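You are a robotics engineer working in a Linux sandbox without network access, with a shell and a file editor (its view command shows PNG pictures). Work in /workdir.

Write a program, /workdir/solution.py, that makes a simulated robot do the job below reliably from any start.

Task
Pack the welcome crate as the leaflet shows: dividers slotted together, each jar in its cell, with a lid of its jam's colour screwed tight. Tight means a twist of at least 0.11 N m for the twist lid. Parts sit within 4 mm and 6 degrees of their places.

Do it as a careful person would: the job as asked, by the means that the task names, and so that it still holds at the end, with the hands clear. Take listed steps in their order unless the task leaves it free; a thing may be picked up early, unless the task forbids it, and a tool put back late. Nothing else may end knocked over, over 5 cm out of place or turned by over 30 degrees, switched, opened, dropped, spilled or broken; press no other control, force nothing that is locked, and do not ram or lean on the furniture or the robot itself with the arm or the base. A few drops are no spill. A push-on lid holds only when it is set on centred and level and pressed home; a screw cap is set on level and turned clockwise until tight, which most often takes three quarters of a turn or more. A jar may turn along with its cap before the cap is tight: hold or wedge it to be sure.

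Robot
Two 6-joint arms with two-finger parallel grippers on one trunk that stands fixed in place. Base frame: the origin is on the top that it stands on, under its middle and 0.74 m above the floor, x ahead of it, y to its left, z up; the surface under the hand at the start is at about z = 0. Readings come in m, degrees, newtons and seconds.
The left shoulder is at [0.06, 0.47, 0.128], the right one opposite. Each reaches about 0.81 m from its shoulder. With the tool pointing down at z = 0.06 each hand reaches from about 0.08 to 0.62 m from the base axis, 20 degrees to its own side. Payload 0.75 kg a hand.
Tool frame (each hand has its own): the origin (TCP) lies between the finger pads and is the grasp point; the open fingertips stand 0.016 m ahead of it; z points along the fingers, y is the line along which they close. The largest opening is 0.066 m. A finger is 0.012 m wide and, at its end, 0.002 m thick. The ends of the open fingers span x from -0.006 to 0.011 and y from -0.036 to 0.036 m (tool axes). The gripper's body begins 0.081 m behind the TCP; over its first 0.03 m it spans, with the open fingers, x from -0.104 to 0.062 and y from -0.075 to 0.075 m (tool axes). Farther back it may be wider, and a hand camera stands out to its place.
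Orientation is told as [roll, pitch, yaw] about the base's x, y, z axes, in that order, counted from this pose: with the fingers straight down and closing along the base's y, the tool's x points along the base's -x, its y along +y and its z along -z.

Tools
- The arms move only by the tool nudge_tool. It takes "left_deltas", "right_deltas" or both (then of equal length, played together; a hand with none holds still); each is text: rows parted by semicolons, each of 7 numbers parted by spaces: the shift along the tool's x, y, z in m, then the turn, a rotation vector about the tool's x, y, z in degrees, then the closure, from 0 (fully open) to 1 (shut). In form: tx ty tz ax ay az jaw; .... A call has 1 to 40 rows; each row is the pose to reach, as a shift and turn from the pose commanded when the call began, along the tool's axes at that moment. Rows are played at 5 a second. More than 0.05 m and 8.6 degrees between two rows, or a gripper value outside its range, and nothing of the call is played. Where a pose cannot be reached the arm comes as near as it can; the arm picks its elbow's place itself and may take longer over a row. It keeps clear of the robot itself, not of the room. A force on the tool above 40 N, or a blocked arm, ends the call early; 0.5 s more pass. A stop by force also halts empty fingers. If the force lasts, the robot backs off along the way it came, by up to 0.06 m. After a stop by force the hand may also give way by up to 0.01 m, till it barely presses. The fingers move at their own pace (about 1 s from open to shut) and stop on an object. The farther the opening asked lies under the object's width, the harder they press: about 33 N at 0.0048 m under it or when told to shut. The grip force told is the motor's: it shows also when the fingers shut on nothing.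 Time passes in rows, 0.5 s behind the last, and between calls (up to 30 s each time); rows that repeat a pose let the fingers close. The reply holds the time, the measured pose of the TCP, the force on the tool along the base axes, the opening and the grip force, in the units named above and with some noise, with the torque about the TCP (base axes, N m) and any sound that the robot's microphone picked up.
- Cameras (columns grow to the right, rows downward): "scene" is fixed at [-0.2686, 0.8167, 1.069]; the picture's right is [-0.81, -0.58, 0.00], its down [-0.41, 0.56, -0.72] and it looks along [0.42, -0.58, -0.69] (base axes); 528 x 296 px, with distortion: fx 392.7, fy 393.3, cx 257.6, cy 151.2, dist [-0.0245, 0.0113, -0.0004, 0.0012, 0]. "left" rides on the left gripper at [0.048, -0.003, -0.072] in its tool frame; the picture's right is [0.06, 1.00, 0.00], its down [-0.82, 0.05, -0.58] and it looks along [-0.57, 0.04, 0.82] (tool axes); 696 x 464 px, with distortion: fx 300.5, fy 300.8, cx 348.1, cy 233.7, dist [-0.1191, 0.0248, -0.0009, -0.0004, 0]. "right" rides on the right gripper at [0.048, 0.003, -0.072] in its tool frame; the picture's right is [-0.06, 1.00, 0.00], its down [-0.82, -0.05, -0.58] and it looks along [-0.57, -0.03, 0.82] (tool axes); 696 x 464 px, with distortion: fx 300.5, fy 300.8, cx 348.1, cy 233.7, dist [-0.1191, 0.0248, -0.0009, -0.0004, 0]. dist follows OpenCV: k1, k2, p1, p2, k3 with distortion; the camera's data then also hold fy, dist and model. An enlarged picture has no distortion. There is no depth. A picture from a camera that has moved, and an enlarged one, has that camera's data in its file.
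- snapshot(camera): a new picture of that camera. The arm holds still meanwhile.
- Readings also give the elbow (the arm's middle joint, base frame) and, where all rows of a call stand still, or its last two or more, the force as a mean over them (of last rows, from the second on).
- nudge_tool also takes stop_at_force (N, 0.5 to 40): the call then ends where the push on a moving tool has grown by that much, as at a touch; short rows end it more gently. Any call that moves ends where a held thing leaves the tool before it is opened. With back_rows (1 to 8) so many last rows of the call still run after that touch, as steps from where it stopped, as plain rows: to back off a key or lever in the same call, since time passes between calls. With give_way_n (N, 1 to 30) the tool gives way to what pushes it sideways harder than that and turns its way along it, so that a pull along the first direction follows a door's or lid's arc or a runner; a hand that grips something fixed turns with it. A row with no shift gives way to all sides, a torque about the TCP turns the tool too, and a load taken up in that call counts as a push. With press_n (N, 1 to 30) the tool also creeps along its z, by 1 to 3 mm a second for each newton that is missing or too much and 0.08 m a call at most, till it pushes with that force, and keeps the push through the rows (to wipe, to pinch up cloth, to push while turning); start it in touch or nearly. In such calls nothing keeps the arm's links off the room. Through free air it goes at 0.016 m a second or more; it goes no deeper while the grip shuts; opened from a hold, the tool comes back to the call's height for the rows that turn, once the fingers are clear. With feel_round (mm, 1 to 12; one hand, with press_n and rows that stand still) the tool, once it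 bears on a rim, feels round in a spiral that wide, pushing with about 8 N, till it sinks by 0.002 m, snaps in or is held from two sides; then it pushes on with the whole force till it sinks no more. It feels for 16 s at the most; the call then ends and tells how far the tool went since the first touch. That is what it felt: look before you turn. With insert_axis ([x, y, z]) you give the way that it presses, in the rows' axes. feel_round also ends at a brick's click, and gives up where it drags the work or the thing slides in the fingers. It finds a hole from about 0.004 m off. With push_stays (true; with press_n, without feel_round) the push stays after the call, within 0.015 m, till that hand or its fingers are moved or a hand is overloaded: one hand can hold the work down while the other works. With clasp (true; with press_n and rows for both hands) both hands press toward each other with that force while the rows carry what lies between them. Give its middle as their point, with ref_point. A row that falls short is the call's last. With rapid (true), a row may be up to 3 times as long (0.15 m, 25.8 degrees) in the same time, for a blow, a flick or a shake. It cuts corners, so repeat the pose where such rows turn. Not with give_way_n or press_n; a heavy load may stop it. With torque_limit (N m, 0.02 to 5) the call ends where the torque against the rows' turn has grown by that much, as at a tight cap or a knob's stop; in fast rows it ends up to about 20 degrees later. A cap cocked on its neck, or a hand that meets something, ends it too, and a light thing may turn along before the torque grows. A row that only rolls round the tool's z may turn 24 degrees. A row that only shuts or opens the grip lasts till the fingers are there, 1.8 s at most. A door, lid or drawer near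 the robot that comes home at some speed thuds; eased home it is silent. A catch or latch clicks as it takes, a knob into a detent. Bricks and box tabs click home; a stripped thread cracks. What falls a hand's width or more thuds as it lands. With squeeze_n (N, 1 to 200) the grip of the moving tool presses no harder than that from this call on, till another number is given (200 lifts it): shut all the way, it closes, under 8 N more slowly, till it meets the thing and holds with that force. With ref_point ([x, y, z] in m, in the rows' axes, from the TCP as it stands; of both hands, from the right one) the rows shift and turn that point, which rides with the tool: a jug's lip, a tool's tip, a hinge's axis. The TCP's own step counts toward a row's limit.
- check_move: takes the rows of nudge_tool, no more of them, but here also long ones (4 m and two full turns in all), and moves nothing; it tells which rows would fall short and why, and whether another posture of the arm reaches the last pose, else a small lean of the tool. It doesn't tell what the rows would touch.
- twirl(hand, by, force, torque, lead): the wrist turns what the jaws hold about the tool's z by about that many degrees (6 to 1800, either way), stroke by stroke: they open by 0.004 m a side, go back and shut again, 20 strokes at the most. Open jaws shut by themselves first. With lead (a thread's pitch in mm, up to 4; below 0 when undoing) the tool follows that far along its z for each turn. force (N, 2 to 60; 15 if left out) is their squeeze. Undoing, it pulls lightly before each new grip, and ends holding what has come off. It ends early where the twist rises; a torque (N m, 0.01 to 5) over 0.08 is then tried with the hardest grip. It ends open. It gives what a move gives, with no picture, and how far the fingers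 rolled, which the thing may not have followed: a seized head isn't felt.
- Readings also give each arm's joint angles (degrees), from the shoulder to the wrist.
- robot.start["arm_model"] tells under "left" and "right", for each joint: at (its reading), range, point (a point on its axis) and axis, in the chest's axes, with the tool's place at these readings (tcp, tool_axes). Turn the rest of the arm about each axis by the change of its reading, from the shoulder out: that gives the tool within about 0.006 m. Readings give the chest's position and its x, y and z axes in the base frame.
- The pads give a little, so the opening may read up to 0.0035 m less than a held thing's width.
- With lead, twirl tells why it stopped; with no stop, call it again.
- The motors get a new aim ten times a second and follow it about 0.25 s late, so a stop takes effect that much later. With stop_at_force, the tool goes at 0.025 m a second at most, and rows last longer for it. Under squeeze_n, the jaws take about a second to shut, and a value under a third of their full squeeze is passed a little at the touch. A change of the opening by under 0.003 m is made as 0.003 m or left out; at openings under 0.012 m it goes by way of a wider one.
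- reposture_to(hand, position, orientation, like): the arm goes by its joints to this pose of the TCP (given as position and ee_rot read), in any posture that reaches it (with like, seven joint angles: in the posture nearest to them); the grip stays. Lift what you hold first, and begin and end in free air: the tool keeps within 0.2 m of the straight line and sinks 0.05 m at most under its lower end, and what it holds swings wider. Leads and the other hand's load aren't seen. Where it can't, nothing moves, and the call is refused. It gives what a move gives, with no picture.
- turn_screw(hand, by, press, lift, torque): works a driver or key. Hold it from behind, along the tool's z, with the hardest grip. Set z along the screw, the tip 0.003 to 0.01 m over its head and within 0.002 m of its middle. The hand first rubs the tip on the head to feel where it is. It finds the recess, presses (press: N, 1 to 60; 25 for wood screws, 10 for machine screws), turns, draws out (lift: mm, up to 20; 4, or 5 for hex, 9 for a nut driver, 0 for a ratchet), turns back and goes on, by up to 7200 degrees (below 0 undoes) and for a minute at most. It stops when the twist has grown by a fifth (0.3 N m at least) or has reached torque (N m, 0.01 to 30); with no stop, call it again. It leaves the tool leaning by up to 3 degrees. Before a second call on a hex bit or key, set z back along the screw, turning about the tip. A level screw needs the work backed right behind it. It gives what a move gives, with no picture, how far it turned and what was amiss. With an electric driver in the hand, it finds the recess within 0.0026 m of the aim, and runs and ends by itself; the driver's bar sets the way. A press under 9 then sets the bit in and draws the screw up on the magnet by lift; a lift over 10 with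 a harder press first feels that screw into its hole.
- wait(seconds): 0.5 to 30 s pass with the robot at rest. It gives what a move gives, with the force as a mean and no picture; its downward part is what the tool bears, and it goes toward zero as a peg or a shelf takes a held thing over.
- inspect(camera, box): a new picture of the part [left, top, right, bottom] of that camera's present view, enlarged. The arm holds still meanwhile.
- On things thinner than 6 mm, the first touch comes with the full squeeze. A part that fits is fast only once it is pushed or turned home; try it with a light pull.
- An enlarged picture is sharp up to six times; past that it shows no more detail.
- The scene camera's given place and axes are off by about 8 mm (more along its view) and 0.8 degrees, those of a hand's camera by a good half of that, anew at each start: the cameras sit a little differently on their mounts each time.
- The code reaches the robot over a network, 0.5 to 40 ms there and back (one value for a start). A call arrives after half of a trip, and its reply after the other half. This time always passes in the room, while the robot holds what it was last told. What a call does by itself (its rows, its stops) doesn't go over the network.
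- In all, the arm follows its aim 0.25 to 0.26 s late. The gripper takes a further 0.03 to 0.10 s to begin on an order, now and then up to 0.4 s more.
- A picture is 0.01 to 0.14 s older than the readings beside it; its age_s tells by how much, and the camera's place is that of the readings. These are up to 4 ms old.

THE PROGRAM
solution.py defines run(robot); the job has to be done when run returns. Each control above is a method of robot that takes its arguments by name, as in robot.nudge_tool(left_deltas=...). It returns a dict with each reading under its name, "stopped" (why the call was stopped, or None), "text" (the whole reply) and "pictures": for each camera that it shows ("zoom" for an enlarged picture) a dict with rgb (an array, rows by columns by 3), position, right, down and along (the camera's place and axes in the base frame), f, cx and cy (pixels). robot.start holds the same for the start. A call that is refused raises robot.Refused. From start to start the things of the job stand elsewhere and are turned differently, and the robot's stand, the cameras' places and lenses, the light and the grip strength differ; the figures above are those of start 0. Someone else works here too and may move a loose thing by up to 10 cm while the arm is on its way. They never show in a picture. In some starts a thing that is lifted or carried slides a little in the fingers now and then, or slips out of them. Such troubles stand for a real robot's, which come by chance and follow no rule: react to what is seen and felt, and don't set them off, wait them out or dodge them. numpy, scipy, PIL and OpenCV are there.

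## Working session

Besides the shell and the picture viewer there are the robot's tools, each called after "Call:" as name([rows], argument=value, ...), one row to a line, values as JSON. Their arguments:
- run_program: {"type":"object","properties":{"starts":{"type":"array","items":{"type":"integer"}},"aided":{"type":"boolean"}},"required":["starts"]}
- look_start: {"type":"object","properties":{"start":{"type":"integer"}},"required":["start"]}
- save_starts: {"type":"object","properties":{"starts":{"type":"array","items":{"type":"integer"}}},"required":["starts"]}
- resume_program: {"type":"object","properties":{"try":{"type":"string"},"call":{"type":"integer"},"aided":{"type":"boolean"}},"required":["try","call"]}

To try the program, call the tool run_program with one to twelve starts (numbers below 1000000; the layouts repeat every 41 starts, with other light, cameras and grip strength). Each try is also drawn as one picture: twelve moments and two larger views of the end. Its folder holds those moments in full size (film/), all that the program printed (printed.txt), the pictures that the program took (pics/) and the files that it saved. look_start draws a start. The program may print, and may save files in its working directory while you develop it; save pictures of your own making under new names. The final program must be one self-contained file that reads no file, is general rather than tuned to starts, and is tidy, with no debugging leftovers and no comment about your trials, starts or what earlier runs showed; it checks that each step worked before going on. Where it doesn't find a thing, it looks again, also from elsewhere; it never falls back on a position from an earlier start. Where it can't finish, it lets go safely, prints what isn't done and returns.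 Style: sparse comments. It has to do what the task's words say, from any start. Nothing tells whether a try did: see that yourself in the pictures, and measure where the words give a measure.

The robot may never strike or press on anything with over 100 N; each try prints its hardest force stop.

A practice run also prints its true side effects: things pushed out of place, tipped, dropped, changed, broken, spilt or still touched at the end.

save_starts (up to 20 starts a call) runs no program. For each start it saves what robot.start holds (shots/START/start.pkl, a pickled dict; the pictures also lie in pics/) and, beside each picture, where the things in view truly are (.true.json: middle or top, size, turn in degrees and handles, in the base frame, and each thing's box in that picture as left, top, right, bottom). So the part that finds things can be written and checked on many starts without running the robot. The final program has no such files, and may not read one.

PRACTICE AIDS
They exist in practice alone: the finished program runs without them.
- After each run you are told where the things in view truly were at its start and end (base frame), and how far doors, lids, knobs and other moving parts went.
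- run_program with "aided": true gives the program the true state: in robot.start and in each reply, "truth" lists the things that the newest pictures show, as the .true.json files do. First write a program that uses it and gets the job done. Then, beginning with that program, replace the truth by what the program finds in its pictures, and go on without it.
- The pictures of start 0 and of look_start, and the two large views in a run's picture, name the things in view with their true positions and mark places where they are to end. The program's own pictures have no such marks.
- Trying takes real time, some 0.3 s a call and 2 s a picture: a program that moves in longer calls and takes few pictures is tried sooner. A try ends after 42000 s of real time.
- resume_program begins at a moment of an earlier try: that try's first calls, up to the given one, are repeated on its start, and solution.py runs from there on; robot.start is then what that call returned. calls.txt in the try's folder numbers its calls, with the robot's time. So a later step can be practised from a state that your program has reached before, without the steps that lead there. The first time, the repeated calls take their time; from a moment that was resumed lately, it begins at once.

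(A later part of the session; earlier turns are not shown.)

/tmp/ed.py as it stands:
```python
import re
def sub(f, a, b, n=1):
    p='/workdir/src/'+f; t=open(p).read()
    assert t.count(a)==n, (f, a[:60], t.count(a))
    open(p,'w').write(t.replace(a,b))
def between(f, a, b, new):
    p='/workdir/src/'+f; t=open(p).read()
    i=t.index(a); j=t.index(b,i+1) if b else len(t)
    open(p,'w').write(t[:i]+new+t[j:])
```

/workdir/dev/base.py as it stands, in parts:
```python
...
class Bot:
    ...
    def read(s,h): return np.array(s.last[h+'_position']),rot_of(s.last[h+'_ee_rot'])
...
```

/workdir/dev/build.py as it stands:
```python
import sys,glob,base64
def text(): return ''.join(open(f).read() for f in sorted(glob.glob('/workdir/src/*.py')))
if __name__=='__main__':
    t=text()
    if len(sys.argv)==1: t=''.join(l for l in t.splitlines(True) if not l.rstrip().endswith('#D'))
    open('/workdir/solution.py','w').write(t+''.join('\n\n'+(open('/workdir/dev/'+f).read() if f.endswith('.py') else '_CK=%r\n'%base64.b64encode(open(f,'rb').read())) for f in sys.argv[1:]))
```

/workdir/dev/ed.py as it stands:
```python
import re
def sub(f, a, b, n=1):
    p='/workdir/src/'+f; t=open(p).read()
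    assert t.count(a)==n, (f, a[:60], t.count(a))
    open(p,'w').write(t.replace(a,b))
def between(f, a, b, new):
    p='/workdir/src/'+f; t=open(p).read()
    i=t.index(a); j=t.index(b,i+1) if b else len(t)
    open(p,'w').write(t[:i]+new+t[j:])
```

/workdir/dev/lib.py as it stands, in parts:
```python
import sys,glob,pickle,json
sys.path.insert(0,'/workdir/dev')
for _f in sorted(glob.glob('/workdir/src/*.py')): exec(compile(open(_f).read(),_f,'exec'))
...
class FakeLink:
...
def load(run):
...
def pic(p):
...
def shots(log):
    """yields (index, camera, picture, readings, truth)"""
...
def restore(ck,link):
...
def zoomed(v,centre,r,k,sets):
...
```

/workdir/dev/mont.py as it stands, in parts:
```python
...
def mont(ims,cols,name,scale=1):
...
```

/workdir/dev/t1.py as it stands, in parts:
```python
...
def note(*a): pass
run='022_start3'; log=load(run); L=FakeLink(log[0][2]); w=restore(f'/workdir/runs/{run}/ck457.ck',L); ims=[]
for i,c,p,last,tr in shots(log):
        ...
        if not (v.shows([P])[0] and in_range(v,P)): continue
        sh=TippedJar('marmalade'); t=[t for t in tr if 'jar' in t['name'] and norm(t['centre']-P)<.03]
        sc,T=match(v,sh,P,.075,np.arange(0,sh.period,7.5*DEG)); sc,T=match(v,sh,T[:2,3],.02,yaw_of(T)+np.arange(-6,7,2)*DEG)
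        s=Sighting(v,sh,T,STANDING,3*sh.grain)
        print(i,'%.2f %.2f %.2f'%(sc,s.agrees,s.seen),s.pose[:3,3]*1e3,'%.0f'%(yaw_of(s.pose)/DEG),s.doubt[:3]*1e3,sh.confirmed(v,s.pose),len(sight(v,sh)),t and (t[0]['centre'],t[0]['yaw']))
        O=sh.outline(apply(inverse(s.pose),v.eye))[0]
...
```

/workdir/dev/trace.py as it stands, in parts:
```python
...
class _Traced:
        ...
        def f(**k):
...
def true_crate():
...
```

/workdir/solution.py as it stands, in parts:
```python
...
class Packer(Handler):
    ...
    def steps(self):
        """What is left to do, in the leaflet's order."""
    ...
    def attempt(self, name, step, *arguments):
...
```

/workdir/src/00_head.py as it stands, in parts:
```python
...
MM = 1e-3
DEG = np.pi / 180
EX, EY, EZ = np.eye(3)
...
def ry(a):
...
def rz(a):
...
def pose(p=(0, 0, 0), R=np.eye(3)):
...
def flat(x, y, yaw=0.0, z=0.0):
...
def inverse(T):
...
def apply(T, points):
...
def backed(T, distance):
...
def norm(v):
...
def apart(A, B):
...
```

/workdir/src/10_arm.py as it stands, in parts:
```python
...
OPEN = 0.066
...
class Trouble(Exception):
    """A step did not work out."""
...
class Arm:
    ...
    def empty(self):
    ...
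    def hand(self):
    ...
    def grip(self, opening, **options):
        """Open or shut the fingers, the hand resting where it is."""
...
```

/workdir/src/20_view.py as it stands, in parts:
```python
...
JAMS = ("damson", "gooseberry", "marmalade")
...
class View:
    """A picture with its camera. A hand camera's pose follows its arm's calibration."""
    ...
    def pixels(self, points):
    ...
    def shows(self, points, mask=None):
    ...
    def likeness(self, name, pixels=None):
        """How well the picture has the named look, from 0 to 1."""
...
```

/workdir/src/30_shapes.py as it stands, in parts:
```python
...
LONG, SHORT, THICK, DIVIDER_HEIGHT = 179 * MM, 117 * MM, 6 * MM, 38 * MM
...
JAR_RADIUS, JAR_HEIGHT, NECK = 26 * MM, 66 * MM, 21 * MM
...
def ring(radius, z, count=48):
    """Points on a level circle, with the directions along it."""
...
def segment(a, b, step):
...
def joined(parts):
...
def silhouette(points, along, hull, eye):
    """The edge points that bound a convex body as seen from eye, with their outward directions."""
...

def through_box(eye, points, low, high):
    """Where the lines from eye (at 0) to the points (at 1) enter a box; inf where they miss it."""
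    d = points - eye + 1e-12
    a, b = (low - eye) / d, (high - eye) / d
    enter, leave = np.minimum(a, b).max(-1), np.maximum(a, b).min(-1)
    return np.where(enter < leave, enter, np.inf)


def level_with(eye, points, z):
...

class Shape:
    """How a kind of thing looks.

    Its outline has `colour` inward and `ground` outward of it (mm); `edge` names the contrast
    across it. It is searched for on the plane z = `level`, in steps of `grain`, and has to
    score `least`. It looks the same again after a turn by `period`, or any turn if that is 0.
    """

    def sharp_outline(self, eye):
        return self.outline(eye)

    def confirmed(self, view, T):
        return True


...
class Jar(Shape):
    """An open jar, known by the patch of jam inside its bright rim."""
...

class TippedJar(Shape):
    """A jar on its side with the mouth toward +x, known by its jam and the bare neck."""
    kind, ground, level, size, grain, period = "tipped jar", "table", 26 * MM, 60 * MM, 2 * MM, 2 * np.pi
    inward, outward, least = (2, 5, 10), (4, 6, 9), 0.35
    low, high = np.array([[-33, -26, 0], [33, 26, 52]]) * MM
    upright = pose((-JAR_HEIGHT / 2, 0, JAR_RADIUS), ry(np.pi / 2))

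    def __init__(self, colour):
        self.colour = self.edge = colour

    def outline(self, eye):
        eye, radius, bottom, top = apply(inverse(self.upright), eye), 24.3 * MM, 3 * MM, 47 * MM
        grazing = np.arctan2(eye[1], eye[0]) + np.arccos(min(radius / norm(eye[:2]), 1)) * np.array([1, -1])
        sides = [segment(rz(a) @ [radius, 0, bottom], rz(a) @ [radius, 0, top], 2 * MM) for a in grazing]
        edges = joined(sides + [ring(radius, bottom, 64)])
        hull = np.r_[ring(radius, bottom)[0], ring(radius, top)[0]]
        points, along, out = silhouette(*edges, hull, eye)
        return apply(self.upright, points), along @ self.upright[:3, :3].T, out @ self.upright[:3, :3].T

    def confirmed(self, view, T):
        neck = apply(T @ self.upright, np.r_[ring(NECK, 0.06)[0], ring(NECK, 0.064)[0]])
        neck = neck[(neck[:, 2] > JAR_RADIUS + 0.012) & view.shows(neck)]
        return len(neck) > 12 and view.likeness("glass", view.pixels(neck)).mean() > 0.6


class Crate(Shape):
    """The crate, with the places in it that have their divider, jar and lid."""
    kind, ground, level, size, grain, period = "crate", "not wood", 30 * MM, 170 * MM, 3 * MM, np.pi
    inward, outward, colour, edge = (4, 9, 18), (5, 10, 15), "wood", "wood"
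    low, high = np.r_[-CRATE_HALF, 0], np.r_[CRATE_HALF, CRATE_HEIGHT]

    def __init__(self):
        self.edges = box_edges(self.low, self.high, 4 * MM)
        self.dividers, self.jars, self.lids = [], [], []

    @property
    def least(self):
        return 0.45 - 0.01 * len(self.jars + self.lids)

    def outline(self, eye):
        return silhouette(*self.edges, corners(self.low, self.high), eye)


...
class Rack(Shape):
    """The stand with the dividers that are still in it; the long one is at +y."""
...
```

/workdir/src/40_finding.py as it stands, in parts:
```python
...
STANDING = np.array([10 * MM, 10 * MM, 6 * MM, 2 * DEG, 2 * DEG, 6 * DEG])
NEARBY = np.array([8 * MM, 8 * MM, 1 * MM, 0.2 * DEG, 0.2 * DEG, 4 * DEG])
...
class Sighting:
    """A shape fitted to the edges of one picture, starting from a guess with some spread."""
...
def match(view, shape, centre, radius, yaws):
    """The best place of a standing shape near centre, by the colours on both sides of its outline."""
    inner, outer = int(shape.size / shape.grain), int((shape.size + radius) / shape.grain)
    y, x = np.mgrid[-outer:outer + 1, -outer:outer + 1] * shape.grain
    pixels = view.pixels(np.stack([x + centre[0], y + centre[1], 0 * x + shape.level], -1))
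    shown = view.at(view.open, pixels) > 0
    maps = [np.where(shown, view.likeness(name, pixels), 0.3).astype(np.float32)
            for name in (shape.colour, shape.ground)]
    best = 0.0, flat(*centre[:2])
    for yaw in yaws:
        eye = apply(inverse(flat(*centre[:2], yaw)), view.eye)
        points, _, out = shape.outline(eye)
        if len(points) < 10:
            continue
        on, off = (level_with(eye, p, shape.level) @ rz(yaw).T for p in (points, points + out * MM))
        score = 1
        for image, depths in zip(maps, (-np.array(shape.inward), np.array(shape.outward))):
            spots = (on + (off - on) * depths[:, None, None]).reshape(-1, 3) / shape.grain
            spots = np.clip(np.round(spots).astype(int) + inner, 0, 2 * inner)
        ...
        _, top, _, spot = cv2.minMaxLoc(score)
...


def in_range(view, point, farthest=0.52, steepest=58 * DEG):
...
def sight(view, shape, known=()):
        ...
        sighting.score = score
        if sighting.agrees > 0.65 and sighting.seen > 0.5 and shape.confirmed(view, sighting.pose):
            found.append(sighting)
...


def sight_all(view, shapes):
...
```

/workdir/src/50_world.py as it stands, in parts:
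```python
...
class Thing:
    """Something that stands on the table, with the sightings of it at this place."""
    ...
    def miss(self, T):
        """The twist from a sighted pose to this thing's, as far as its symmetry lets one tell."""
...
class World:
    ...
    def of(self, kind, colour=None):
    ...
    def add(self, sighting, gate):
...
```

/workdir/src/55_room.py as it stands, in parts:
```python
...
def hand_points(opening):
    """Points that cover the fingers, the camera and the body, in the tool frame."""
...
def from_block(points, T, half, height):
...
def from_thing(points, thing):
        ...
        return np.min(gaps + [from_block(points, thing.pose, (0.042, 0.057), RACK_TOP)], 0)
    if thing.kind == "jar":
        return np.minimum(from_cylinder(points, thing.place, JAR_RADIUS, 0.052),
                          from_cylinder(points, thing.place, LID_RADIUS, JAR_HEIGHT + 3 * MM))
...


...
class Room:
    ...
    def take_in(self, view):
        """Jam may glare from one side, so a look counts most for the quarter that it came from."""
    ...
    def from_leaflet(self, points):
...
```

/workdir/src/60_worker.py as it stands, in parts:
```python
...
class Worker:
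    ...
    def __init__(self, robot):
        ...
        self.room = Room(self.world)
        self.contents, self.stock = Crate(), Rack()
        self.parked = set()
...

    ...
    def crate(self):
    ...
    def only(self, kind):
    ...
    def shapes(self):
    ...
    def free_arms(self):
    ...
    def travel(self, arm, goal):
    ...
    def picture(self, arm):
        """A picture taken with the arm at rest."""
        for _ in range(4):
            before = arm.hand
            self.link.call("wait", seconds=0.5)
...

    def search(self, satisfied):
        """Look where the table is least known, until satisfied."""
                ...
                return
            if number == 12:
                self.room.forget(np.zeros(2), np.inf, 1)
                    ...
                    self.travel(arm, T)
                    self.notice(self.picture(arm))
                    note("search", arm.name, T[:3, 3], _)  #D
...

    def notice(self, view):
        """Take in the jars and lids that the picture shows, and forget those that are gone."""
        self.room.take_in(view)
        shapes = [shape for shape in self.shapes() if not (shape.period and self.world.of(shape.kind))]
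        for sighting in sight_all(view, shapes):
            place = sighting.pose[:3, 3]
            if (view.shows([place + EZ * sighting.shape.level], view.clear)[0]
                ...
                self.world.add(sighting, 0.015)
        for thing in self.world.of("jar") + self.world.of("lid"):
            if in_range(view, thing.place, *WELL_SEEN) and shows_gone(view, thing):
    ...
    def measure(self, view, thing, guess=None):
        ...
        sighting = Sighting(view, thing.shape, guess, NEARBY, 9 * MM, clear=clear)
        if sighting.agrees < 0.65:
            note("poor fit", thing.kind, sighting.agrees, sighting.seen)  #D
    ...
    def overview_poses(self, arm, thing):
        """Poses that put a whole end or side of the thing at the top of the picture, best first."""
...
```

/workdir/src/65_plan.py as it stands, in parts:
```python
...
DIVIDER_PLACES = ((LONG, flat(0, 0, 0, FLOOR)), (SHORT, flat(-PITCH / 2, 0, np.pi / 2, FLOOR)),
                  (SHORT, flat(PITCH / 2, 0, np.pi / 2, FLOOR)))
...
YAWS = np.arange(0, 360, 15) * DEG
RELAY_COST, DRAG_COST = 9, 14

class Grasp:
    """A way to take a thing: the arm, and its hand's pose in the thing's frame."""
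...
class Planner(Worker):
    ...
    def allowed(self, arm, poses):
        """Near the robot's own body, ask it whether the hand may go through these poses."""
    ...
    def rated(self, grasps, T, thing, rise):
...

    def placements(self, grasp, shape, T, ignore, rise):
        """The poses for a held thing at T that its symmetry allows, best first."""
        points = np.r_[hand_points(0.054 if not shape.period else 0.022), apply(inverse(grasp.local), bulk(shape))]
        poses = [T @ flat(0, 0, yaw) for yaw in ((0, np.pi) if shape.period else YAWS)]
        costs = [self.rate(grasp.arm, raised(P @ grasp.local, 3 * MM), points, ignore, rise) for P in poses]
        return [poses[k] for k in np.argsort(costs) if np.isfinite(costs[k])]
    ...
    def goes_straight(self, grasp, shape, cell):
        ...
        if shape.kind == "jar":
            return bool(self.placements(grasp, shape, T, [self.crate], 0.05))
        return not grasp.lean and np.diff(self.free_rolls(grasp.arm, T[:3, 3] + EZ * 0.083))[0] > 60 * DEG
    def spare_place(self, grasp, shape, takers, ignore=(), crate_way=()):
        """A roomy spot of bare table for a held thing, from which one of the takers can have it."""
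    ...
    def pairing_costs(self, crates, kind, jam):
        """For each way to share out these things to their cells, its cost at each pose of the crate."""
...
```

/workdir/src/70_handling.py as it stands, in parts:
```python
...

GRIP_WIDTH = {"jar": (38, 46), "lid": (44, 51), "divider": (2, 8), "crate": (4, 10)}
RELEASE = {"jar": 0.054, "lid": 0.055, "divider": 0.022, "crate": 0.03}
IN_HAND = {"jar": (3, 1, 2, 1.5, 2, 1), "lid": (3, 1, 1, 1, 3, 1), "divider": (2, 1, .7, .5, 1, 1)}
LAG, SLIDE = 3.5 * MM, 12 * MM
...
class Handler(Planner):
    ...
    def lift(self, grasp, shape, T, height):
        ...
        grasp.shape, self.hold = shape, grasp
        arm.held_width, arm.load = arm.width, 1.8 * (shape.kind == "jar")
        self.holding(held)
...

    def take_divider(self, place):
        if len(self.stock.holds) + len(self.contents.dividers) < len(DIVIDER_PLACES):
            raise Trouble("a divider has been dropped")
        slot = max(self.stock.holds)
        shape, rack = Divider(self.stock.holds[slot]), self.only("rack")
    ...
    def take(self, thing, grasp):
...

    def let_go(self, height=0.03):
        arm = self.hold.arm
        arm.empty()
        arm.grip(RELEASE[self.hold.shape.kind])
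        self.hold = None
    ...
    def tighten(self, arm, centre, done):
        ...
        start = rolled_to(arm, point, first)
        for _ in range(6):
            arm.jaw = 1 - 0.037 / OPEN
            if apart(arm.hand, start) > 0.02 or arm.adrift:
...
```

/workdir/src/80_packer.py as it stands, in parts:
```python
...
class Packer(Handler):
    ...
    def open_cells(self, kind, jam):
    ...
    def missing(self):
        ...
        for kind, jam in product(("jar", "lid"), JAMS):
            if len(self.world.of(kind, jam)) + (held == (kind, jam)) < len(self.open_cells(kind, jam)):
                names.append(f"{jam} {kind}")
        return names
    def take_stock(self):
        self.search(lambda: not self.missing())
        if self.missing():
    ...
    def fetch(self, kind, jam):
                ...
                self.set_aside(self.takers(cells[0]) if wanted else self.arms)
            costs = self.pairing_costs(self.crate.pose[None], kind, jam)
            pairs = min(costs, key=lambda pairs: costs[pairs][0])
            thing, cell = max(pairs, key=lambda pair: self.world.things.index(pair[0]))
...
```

View /workdir/view/m.png

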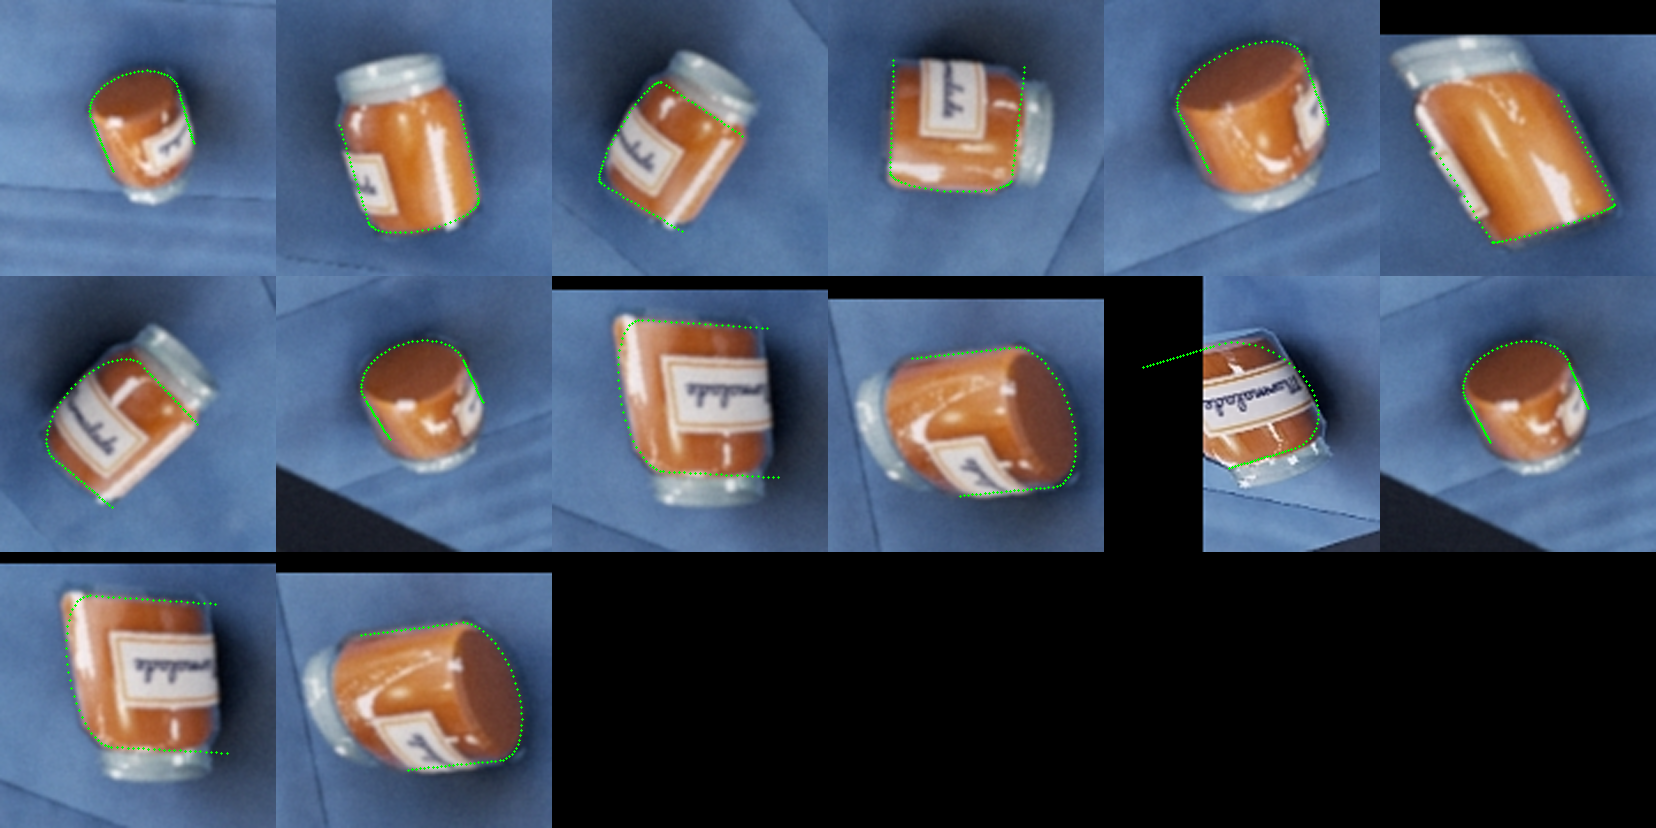

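```bash
cd /workdir && cat > /tmp/e4.py <<'E'
import sys; sys.path.insert(0,'/workdir/dev')
from ed import *
between('30_shapes.py','class TippedJar(Shape):','class Crate(Shape):','''class TippedJar(Shape):
    """A jar on its side with the mouth toward +x, known by its jam and the bare neck."""
    kind, ground, level, size, grain, period = "tipped jar", "table", 26 * MM, 60 * MM, 1.5 * MM, 2 * np.pi
    inward, outward, least, filling = (1.5, 4), (2.5, 5), 0.6, "not table"
    low, high = np.array([[-33, -26, 0], [33, 26, 52]]) * MM
    upright = pose((-JAR_HEIGHT / 2, 0, JAR_RADIUS), ry(np.pi / 2))

    def __init__(self, colour):
        self.colour = self.edge = colour

    def outline(self, eye):
        eye = apply(inverse(self.upright), eye)
        body, neck = np.array([[24.3, 3, 47], [21.3, 55, 65.5]]) * MM
        parts = []
        for own, other in ((body, neck), (neck, body)):
            points, along, out = cylinder_outline(eye, *own)
            rays = np.array([level_with(eye, points + out * 2 * MM, z) for z in np.linspace(*other[1:], 12)])
            free = norm(rays[..., :2]).min(0) > other[0]
            keep = free & (np.abs(points[:, 2] - 51 * MM) > 4.5 * MM)
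            parts.append([v[keep] @ self.upright[:3, :3].T for v in (points, along, out)])
        points, along, out = joined(parts)
        return points + self.upright[:3, 3], along, out

    def confirmed(self, view, T):
        def look(name, radius, heights):
            points = apply(T @ self.upright, np.concatenate([ring(radius, z * MM)[0] for z in heights]))
            points = points[(points[:, 2] > JAR_RADIUS + radius / 2) & view.shows(points)]
            return view.likeness(name, view.pixels(points)).mean() if len(points) > 12 else 0
        return look("glass", NECK, (62, 65)) > 0.5 and look(self.colour, JAR_RADIUS, (6, 42)) > 0.4


''')
sub('30_shapes.py','''def through_box(''','''def cylinder_outline(eye, radius, bottom, top):
    grazing = np.arctan2(eye[1], eye[0]) + np.arccos(min(radius / norm(eye[:2]), 1)) * np.array([1, -1])
    sides = [segment(rz(a) @ [radius, 0, bottom], rz(a) @ [radius, 0, top], 2 * MM) for a in grazing]
    ends = [ring(radius, z, 64) for z in (bottom, top)]
    return silhouette(*joined(sides + ends), joined(ends)[0], eye)


def through_box(''')
sub('30_shapes.py','''    def sharp_outline(self, eye):
        return self.outline(eye)

    def confirmed(self, view, T):
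        return True
''','''    filling = None

    def sharp_outline(self, eye):
        return self.outline(eye)

    def confirmed(self, view, T):
        return True
''')
sub('40_finding.py','for name in (shape.colour, shape.ground)]','for name in (shape.filling or shape.colour, shape.ground)]')
E
python /tmp/e4.py; python dev/t1.py
```

```text
463 0.81 0.79 1.00 [264.95 223.51  -5.55] -165 [1.62 0.89 1.46] True 1 ([0.267, 0.227, 0.026], 106.0)
466 0.80 0.84 1.00 [271.81 222.45  -6.55] -164 [0.34 0.92 1.02] True 1 ([0.267, 0.227, 0.026], 106.0)
469 0.76 0.79 1.00 [271.24 226.35  -4.88] -164 [0.36 0.94 1.08] True 1 ([0.267, 0.227, 0.026], 106.0)
472 0.75 0.77 1.00 [268.57 225.05  -5.31] -164 [0.32 0.92 1.15] True 1 ([0.267, 0.227, 0.026], 106.0)
475 0.84 0.75 1.00 [265.48 217.42  -7.2 ] -163 [0.98 1.2  1.03] True 1 ([0.267, 0.227, 0.026], 106.0)
492 0.73 0.83 1.00 [271.16 217.77  -7.36] -165 [0.33 1.16 0.98] True 1 ([0.267, 0.227, 0.026], 106.0)
502 0.76 0.64 1.00 [270.2  227.9   -3.24] -166 [0.3  1.3  1.13] True 1 ([0.267, 0.227, 0.026], 106.0)
505 0.90 0.83 1.00 [266.51 220.03  -3.46] -162 [1.72 1.4  1.39] False 0 ([0.267, 0.227, 0.026], 106.0)
509 0.72 0.67 1.00 [268.64 225.51  -2.45] -163 [0.75 0.96 0.78] True 1 ([0.267, 0.227, 0.026], 106.0)
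522 0.83 0.79 1.00 [267.57 222.87  -4.68] -164 [0.91 0.91 0.91] True 1 ([0.267, 0.227, 0.026], 106.0)
571 0.41 0.45 0.65 [265.38 224.37   1.06] 137 [1.56 2.52 2.05] False 0 ([0.267, 0.227, 0.026], 106.0)
606 0.90 0.77 1.00 [268.32 221.    -2.2 ] -161 [1.69 1.38 1.38] False 0 ([0.267, 0.227, 0.026], 106.0)
610 0.71 0.73 1.00 [268.76 226.79  -4.18] -164 [0.33 1.08 1.15] True 1 ([0.267, 0.227, 0.026], 106.0)
624 0.83 0.81 1.00 [266.51 222.84  -5.41] -164 [0.91 0.91 0.89] True 1 ([0.267, 0.227, 0.026], 106.0)
```

View /workdir/view/m.png

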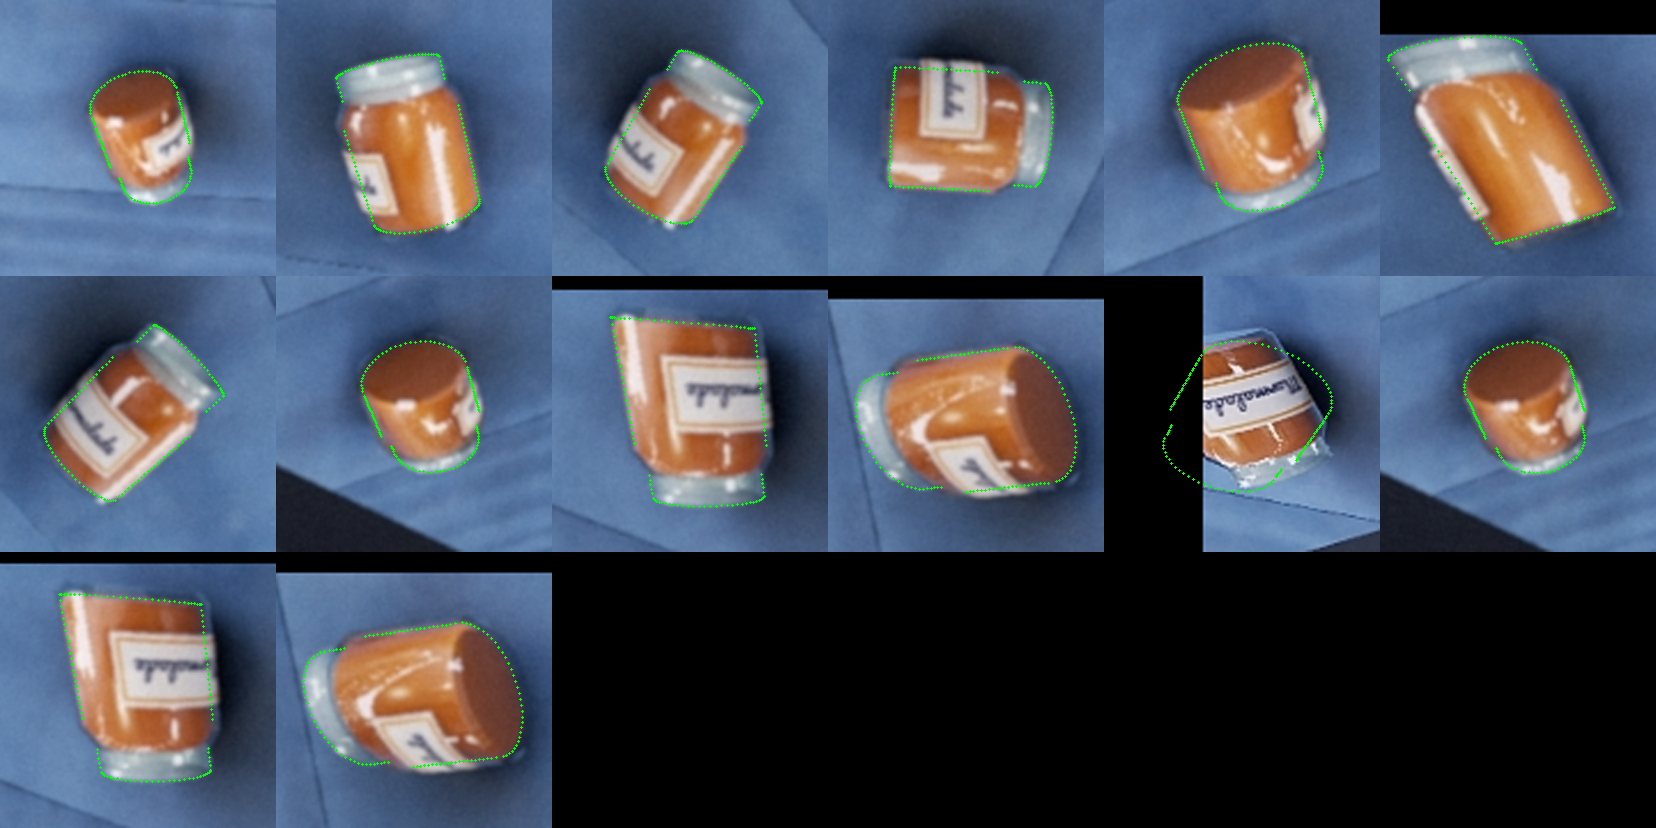

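```bash
cd /workdir && cat > dev/t2.py <<'E'
from lib import *
def note(*a): pass
run='022_start3'; log=load(run); L=FakeLink(log[0][2]); w=restore(f'/workdir/runs/{run}/ck457.ck',L); V=[]
for i,c,p,last,tr in shots(log):
    if 457<i<640 and i!=571:
        L.last=last; arm=w.arms[c=='right']; arm.empty(); v=View(pic(p),arm); P=np.array([.267,.227,.026])
        if (v.shows([P])[0] and in_range(v,P)): V.append(v)
src=open('/workdir/src/30_shapes.py').read(); src=src[src.index('class TippedJar'):src.index('class Crate')]
for r,b,n in product((22.8,23.3,23.8),(3,4.5),(20.6,21.3)):
    exec(src.replace('[[24.3, 3, 47], [21.3, 55, 65.5]]',f'[[{r},{b},47],[{n},55,65.5]]'))
    S=[Sighting(v,TippedJar('marmalade'),flat(.268,.225,-164*DEG),STANDING,4*MM) for v in V]
    X=np.array([s.pose[:3,3] for s in S])*1e3
    print(r,b,n,'%.2f %.2f'%(np.mean([s.agrees for s in S]),min(s.agrees for s in S)),X.mean(0),X.std(0))
E
python dev/t2.py
```

```text
22.8 3 20.6 0.69 0.58 [271.71 225.82   3.42] [3.72 3.35 4.28]
22.8 3 21.3 0.69 0.64 [271.26 225.49   2.4 ] [3.29 3.34 4.69]
22.8 4.5 20.6 0.73 0.66 [273.43 225.64   6.59] [3.81 3.99 3.13]
22.8 4.5 21.3 0.72 0.68 [272.88 225.6    5.33] [3.47 3.75 3.67]
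23.3 3 20.6 0.73 0.65 [271.07 225.08   1.86] [2.63 2.2  3.16]
23.3 3 21.3 0.72 0.66 [270.63 224.96   0.55] [2.51 2.22 3.6 ]
23.3 4.5 20.6 0.76 0.70 [272.61 225.09   4.33] [2.7  2.37 1.96]
23.3 4.5 21.3 0.74 0.65 [272.24 225.09   3.14] [2.38 2.09 2.26]
23.8 3 20.6 0.75 0.69 [269.9  224.32  -0.69] [1.32 1.56 1.83]
23.8 3 21.3 0.75 0.71 [269.7  224.36  -1.84] [1.59 1.94 2.39]
23.8 4.5 20.6 0.77 0.69 [271.32 224.27   1.21] [1.08 0.57 0.86]
23.8 4.5 21.3 0.76 0.69 [271.07 224.36   0.08] [1.   0.94 1.09]
```

```bash
cd /workdir && cat > /tmp/e5.py <<'E'
import sys; sys.path.insert(0,'/workdir/dev')
from ed import *
sub('30_shapes.py','[[24.3, 3, 47], [21.3, 55, 65.5]]','[[23.8, 4.5, 47], [21.3, 55, 65.5]]')
between('30_shapes.py','class Shape:','    def sharp_outline','''class Shape:
    """How a kind of thing looks.

    Its outline has `colour` (or `filling`) inward and `ground` outward of it (mm); `edge` names the
    contrast across it. It is searched for on the plane z = `level`, in steps of `grain`, and has to
    score `least`; the share `agreement` of its outline has to lie on edges of the picture. It looks
    the same again after a turn by `period`, or any turn if that is 0.
    """
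    filling, agreement = None, 0.65

''')
sub('30_shapes.py','''    inward, outward, least, filling = (1.5, 4), (2.5, 5), 0.6, "not table"''','''    inward, outward, least, filling, agreement = (1.5, 4), (2.5, 5), 0.6, "not table", 0.5''')
sub('30_shapes.py','''    def __init__(self):
        self.holds = {1: LONG, 0: SHORT, -1: SHORT}
''','''    def __init__(self, holds):
        self.holds = holds
''')
sub('60_worker.py','Crate(), Rack()','Crate(), Rack({1: LONG, 0: SHORT, -1: SHORT})')
sub('40_finding.py','sighting.agrees > 0.65 and sighting.seen','sighting.agrees > shape.agreement and sighting.seen')
sub('60_worker.py','sighting.agrees < 0.65','sighting.agrees < thing.shape.agreement',2)
sub('60_worker.py','''        shapes = [shape for shape in self.shapes() if not (shape.period and self.world.of(shape.kind))]
        for sighting in sight_all(view, shapes):
''','''        shapes = self.shapes() + [TippedJar(jam) for jam in JAMS]
        for sighting in sight_all(view, [s for s in shapes if not (s.period and self.world.of(s.kind))]):
''')
sub('55_room.py','''    if thing.kind == "jar":
''','''    if thing.kind == "tipped jar":
        return from_block(points, thing.pose, thing.shape.high[:2], thing.shape.high[2])
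    if thing.kind == "jar":
''')
E
python /tmp/e5.py; cat > dev/t3.py <<'E'
from lib import *
import time
def note(*a): pass
ims=[]; n=0; t0=time.time()
for run in sys.argv[1:]:
    log=load(run); L=FakeLink(log[0][2]); cks=sorted(glob.glob(f'/workdir/runs/{run}/ck*.ck'),key=lambda f:int(f.split('ck')[-2][:-1]))
    w=restore(cks[1],L)
    for i,c,p,last,tr in shots(log):
        L.last=last; arm=w.arms[c=='right']; arm.empty()
        if arm.hand[2,3]<.19: continue
        v=View(pic(p),arm); n+=1
        for s in sight_all(v,[k(j) for k in (Jar,Lid,TippedJar) for j in JAMS]):
            if s.shape.kind=='tipped jar':
                P=s.pose[:3,3]; ok=w.room.from_leaflet(P)>-.01 and from_thing(P,w.crate)>0
                print(run,i,s.shape.colour,P,'%.2f %.2f'%(s.score,s.agrees),ok)
                ims.append(zoomed(v,P,60,2.3,[(apply(s.pose,s.shape.outline(apply(inverse(s.pose),v.eye))[0]),(0,255,0))]))
print(n,time.time()-t0)
if ims: mont(ims[:18],6,'/workdir/view/m.png')
E
timeout 560 python dev/t3.py 022_start1 022_start2 022_start6 022_start8 022_start29
```

```text
022_start8 107 marmalade [0.43 0.05 0.  ] 0.62 0.66 True
022_start8 149 marmalade [0.43 0.05 0.  ] 0.62 0.65 True
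169 110.49453902244568
```

View /workdir/view/m.png

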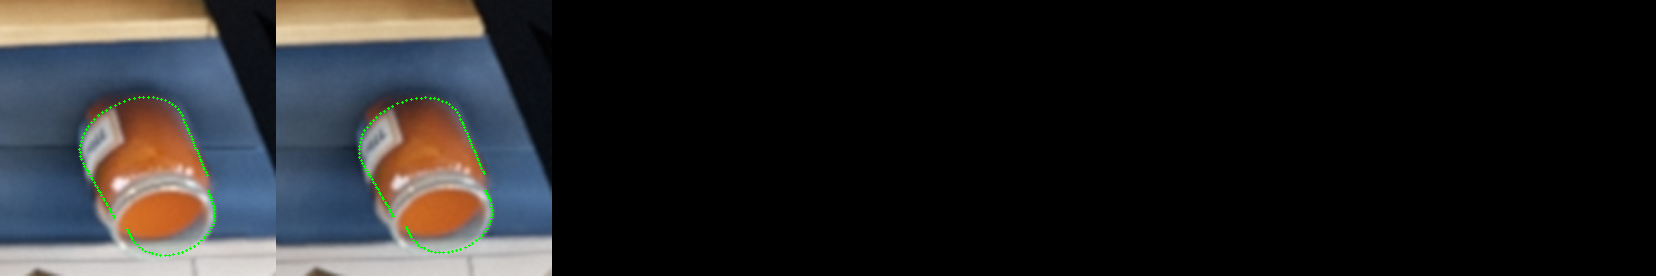

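```bash
cd /workdir && cat > /tmp/e6.py <<'E'
import sys; sys.path.insert(0,'/workdir/dev')
from ed import *
between('60_worker.py','    def search(self, satisfied):','            if number == 12:','''    def search(self, missing):
        """Look where the table is least known, until nothing is missing."""
        for number in range(24):
            if not missing():
                return
''')
sub('60_worker.py','self.notice(self.picture(arm))','self.notice(self.picture(arm), missing())')
between('60_worker.py','    def notice(self, view):','        for thing in self.world.of("jar") + self.world.of("lid"):','''    def notice(self, view, missing):
        """Take in the things that the picture shows, and forget those that are gone."""
        self.room.take_in(view)
        shapes = [shape for shape in self.shapes() if not shape.period or shape.kind in missing]
        shapes += [TippedJar(jam) for jam in JAMS if f"{jam} jar" in missing]
        for sighting in sight_all(view, shapes):
            middle = apply(sighting.pose, EZ * sighting.shape.level)
            others = self.world.of("crate") + self.world.of("jar") * isinstance(sighting.shape, TippedJar)
            if (view.shows([middle], view.clear)[0] and self.room.from_leaflet(middle * [1, 1, 0]) > -0.01
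                    and all(from_thing(middle * [1, 1, 0], other) > 0 for other in others)):
                self.world.add(sighting, 0.015)
''')
sub('80_packer.py','''            if len(self.world.of(kind, jam)) + (held == (kind, jam)) < len(self.open_cells(kind, jam)):
''','''            known = self.world.of(kind, jam) + self.world.of(f"tipped {kind}", jam)
            if len(known) + (held in ((kind, jam), (f"tipped {kind}", jam))) < len(self.open_cells(kind, jam)):
''')
sub('80_packer.py','self.search(lambda: not self.missing())','self.search(self.missing)')
sub('80_packer.py','''            costs = self.pairing_costs(self.crate.pose[None], kind, jam)
''','''            if self.world.of("tipped jar"):
                self.take_tipped(self.only("tipped jar"))
                continue
            costs = self.pairing_costs(self.crate.pose[None], kind, jam)
''')
sub('80_packer.py','''        for _ in range(4):
            if self.hold:''','''        for _ in range(6):
            if self.hold:''')
sub('65_plan.py','''    def placements(self''','''    def tipped_grasp(self, thing):
        """A grasp that leans so far toward a lying jar's mouth that it can be stood up; else a plain one."""
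        grasps = [Grasp(arm, EZ * JAR_RADIUS, yaw, side * lean, OPEN)
                  for arm, (yaw, side), lean in product(self.free_arms(), ((0, -1), (np.pi, 1)), (0, 35, 40, 45, 50))]
        for grasp in grasps:
            grasp.cost += 30 * (not grasp.lean) + 4 * (grasp.lean > 0)
        for grasp in self.rated(grasps, thing.pose, thing, 0.03):
            T, upright = thing.pose @ grasp.local, copy(grasp)
            upright.local = inverse(TippedJar.upright) @ grasp.local
            if ((not grasp.lean or self.spare_place(upright, Jar(thing.colour), self.arms, [thing])[0] is not None)
                    and self.allowed(grasp.arm, [backed(T, 0.06), T])):
                return grasp
        raise Trouble("no hand can get at the tipped jar")

    def placements(self''')
sub('65_plan.py','''        poses = [T @ flat(0, 0, yaw) for yaw in ((0, np.pi) if shape.period else YAWS)]
''','''        poses = [T @ flat(0, 0, yaw) for yaw in PLACING_YAWS.get(shape.kind, YAWS)]
''')
sub('65_plan.py','''RELAY_COST, DRAG_COST''','''PLACING_YAWS = {"divider": (0, np.pi), "tipped jar": YAWS[9:16]}
RELAY_COST, DRAG_COST''')
sub('65_plan.py','''hand_points(0.054 if not shape.period else 0.022)''','''hand_points(0.022 if shape.kind == "divider" else 0.054)''')
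sub('65_plan.py','''            return bool(self.placements(grasp, shape, T, [self.crate], 0.05))''','''            return abs(grasp.lean) <= 30 and bool(self.placements(grasp, shape, T, [self.crate], 0.05))''')
sub('70_handling.py','''GRIP_WIDTH = {"jar": (38, 46), "lid"''','''GRIP_WIDTH = {"jar": (38, 46), "tipped jar": (47, 55), "lid"''')
sub('70_handling.py','''RELEASE = {"jar": 0.054, "lid"''','''RELEASE = {"jar": 0.054, "tipped jar": OPEN, "lid"''')
sub('70_handling.py','''IN_HAND = {"jar": (3, 1, 2, 1.5, 2, 1), ''','''IN_HAND = {"tipped jar": (3, 1, 2, 1.5, 2, 1), "jar": (3, 1, 2, 1.5, 2, 1), ''')
sub('70_handling.py','''1.8 * (shape.kind == "jar")''','''1.8 * ("jar" in shape.kind)''')
sub('70_handling.py','''        arm.grip(RELEASE[self.hold.shape.kind])''','''        arm.grip(max(RELEASE[self.hold.shape.kind], arm.width + 7.5 * MM))''')
sub('70_handling.py','''    def let_go(self''','''    def take_tipped(self, thing):
        grasp = self.tipped_grasp(thing)
        self.take(thing, grasp)
        if grasp.lean:
            grasp.shape, grasp.local = Jar(thing.colour), inverse(TippedJar.upright) @ grasp.local

    def let_go(self''')
sub('70_handling.py','''            raise Trouble("a divider has been dropped")
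''','''            self.find_dropped_divider()
''')
sub('70_handling.py','''    def take_divider(self''','''    def find_dropped_divider(self):
        """Look whether it has fallen back into its slot."""
        rack, slot = self.only("rack"), 1 - len(self.contents.dividers)
        single = Rack({slot: DIVIDER_PLACES[len(self.contents.dividers)][0]})
        for arm in sorted(self.arms, key=lambda arm: norm(arm.shoulder - rack.place)):
            for T in self.overview_poses(arm, rack)[:2]:
                arm.jaw = 0.0
                self.travel(arm, T)
                sighting = Sighting(self.picture(arm), single, rack.pose, NEARBY, 8 * MM)
                note("dropped", sighting.agrees, sighting.seen, rack.miss(sighting.pose) * [1e3, 1e3, 1e3, 57, 57, 57])  #D
                if sighting.agrees > 0.6 and apart(sighting.pose, rack.pose) < 0.015:
                    return self.stock.holds.update(single.holds)
        raise Trouble("a divider has been dropped")

    def take_divider(self''')
E
python /tmp/e6.py; cat > dev/t4.py <<'E'
from lib import *
def note(*a): pass
run='022_start3'; log=load(run); L=FakeLink(log[0][2]); L.last=log[457][2]; w=restore(f'/workdir/runs/{run}/ck457.ck',L); w.allowed=lambda *a: True
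w.world.things=[t for t in w.world.things if t.kind in('crate',)]
for x,y in ((.15,.3),(.27,.23),(.45,.3),(.6,.4),(.45,0.05),(.15,-.15),(.4,-.55)):
    o=''
    for yaw in range(0,360,30):
        t=Thing(TippedJar('marmalade'),flat(x,y,yaw*DEG)); w.world.things.append(t)
        try: g=w.tipped_grasp(t); o+=' %s%3d'%(g.arm.name[0],g.lean)
        except Trouble: o+=' ----'
        w.world.things.remove(t)
    print(x,y,o)
print(w.crate.place)
E
time python dev/t4.py
```

```text
0.15 0.3  l-35 l-35 l-35 l  0 l  0 l  0 l-35 l-35 l-35 l-35 l-35 l-35
0.27 0.23  l-35 l-35 l-35 l-35 l-40 l-35 l-35 l-35 l-35 l-35 l-35 l-35
0.45 0.3  l-35 l-35 l-35 l-35 l-35 l  0 l-35 l-35 l-35 l-35 l-35 l-35
0.6 0.4  l  0 l  0 l  0 l-35 l-35 l-35 l-35 l-35 l-35 l-35 l  0 l  0
0.45 0.05  l  0 l  0 l-35 l-35 l-35 l 35 l  0 l  0 l  0 l  0 l  0 l  0
0.15 -0.15  r  0 r  0 r  0 r-35 r  0 r  0 r-35 r-35 r-40 r-35 r-35 r-35
0.4 -0.55  r-35 r-35 r-35 r-35 r-35 r-35 r-40 r-35 r-35 r-35 r-35 r-35
[ 0.32 -0.06  0.  ]
real	0m5.382s
user	0m5.465s
sys	0m0.080s
```

```bash
cd /workdir && cat > dev/r1.py <<'E'
def run(robot):
    packer = restore(robot)
    for _ in range(4):
        name, *step = packer.steps()[0]
        note("=====", name)
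        if packer.attempt(name, packer.advance, *step) and "check" in name:
            break
    note(true_crate()); print(packer.steps()[0][0])
E
python dev/build.py r1.py trace.py runs/022_start3/ck457.ck && python -c "compile(open('solution.py').read(),'s','exec')" && sed -n 455,460p runs/022_start3/calls.txt | cut -c1-120
```

```text
455 577.6 s wait
456 577.6 s snapshot
457 580.3 s nudge_tool
458 583.2 s nudge_tool
459 584.0 s reposture_to
460 589.3 s nudge_tool
```

Call:
resume_program(try="022_start3", call=457, aided=true)

```text
start 3: the program ran to its end; ended at 700 s after 91 calls; force stops 0; side effects: none; picture: runs/024_start3/film.png
truly, at the start (base frame, m): welcome crate middle [0.435, -0.117, 0.023], turned 79.0 degrees; long divider middle [0.521, -0.505, 0.027], turned -111.0 degrees; short divider middle [0.483, -0.49, 0.027], turned -111.0 degrees; short divider middle [0.446, -0.476, 0.027], turned -111.0 degrees; small damson jam jar middle [0.133, 0.055, 0.033], turned 114.0 degrees; small damson jam jar middle [0.204, 0.278, 0.033], turned 45.0 degrees; small gooseberry jam jar middle [0.246, 0.158, 0.033], turned 108.0 degrees; small gooseberry jam jar middle [0.454, 0.076, 0.033], turned 143.0 degrees; small marmalade jar middle [0.343, 0.272, 0.033], turned 43.0 degrees; small marmalade jar middle [0.241, 0.053, 0.033], turned -141.0 degrees; twist lid middle [0.339, -0.592, 0.006], turned 10.0 degrees; twist lid middle [0.462, -0.323, 0.006], turned -102.0 degrees; twist lid middle [0.177, -0.599, 0.006], turned -134.0 degrees; twist lid middle [0.252, -0.331, 0.006], turned -23.0 degrees; twist lid middle [0.123, -0.344, 0.006], turned -135.0 degrees; twist lid middle [0.17, -0.085, 0.006], turned 20.0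 degrees
truly, at the end (base frame, m): welcome crate middle [0.314, -0.053, 0.023], turned 20.0 degrees; long divider middle [0.314, -0.053, 0.025], turned -160.0 degrees; short divider middle [0.343, -0.042, 0.025], turned -70.0 degrees; short divider middle [0.285, -0.064, 0.025], turned -70.0 degrees; small damson jam jar middle [0.382, -0.062, 0.039], turned 88.0 degrees; small damson jam jar middle [0.362, 0.0, 0.039], turned 48.0 degrees; small gooseberry jam jar middle [0.303, -0.024, 0.039], turned 98.0 degrees; small gooseberry jam jar middle [0.324, -0.08, 0.039], turned 118.0 degrees; small marmalade jar middle [0.246, -0.045, 0.039], turned 3.0 degrees; small marmalade jar middle [0.266, -0.105, 0.039], turned -151.0 degrees; twist lid middle [0.339, -0.592, 0.006], turned 10.0 degrees; twist lid middle [0.462, -0.323, 0.006], turned -102.0 degrees; twist lid middle [0.177, -0.599, 0.006], turned -134.0 degrees; twist lid middle [0.252, -0.331, 0.006], turned -23.0 degrees; twist lid middle [0.123, -0.344, 0.006], turned -135.0 degrees; twist lid middle [0.17, -0.085, 0.006], turned 20.0 degrees
damson lid
```

```bash
cd /workdir && cut -c1-200 runs/024_start3/notes.txt | grep -v lower | head -40; python dev/build.py r1.py trace.py runs/022_start9/ck268.ck
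```

```text
[0] ===== marmalade jar
[5] search left [0.48 0.23 0.25] 417.4891769266997
[8] search left [0.23 0.3  0.25] 154.97218467884358
[11] search left [0.24 0.16 0.25] 54.955321765260074
[15] search left [0.31 0.22 0.25] 26.302436784572492
[20] measure tipped jar 0.69 1.00 [-0.06  0.42 -0.09] -0.22332699714110435 doubt [0.1  0.11 0.2 ]
[24] measure tipped jar 0.64 1.00 [ 0.45 -0.38 -0.37] 0.03691501974548146 doubt [0.13 0.11 0.15]
[33] grab tipped jar left -35 [0.92 0.34 0.33] width 51.1
[37] in hand tipped jar 0.76 0.86 [-0.   -0.06  0.12] [ 0.3  -0.29 -0.21] doubt [0.17 0.5  0.13 0.9  0.35 0.63] w 51.1 
[41] in hand jar 0.00 0.00 [0. 0. 0.] [0. 0. 0.] doubt [3.   1.   2.   1.49 1.99 0.99] w 50.6 TRUE [-0.1 -3.5  2.5] tilt 1
[52] measure jar 1.00 1.00 [0.72 1.63 0.4 ] -2.631538150669329e-16 doubt [0.26 0.28 3.98]
[56] measure jar 1.00 1.00 [-0.3   0.06 -0.05] 1.3659416974150487e-14 doubt [0.26 0.28 3.98]
[64] grab jar left 0 [ 0.22 -0.2   0.56] width 41.3
[67] in hand jar 0.96 1.00 [-0.86  0.34  0.83] [-0.03 -1.38 -0.  ] doubt [0.58 0.25 0.36 0.25 0.37 0.99] w 41.3 TRUE [ 4.9 -1.1  0.2] tilt 0
[71] in hand jar 0.95 1.00 [-0.33  0.29  0.54] [ 0.02 -1.06  0.  ] doubt [0.56 0.24 0.35 0.24 0.36 0.99] w 41.3 TRUE [ 3.5 -1.9 -0.2] tilt 1
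[71] measure crate 1.00 0.24 [ 0.13 -0.49 -0.3 ] 0.05054057648069687 doubt [0.19 0.12 0.1 ]
[85] in hand jar 1.00 1.00 [-1.97  0.3   1.23] [ 0.07 -2.17  0.  ] doubt [0.61 0.26 0.37 0.27 0.39 0.99] w 41.3 TRUE [ 3.3 -1.9  0.6] tilt 0
[85] measure crate 1.00 0.20 [ 0.43 -0.05 -0.01] -0.027263647792049282 doubt [0.68 0.27 0.11]
[85] seat [0.56 1.24 0.61] F [-8.7, 25.2, 0.5]
[88] ===== checking the last part
[91] measure crate 0.98 0.51 [-0.52 -0.08 -0.03] -0.00953037362478445 doubt [0.13 0.09 0.06]
[91] jar in cell 1.00 1.00 [ 0.4   0.11 -0.01] [0.4  0.63 0.99]
[91] TRUE der(0,0,25 y0) der(31,0,25 y0) der(-31,-0,25 y0) jar(61,-32,39) jar(63,33,39) jar(-0,31,39) jar(0,-29,39) jar(-61,31,39) jar(-63,-32,39)
```

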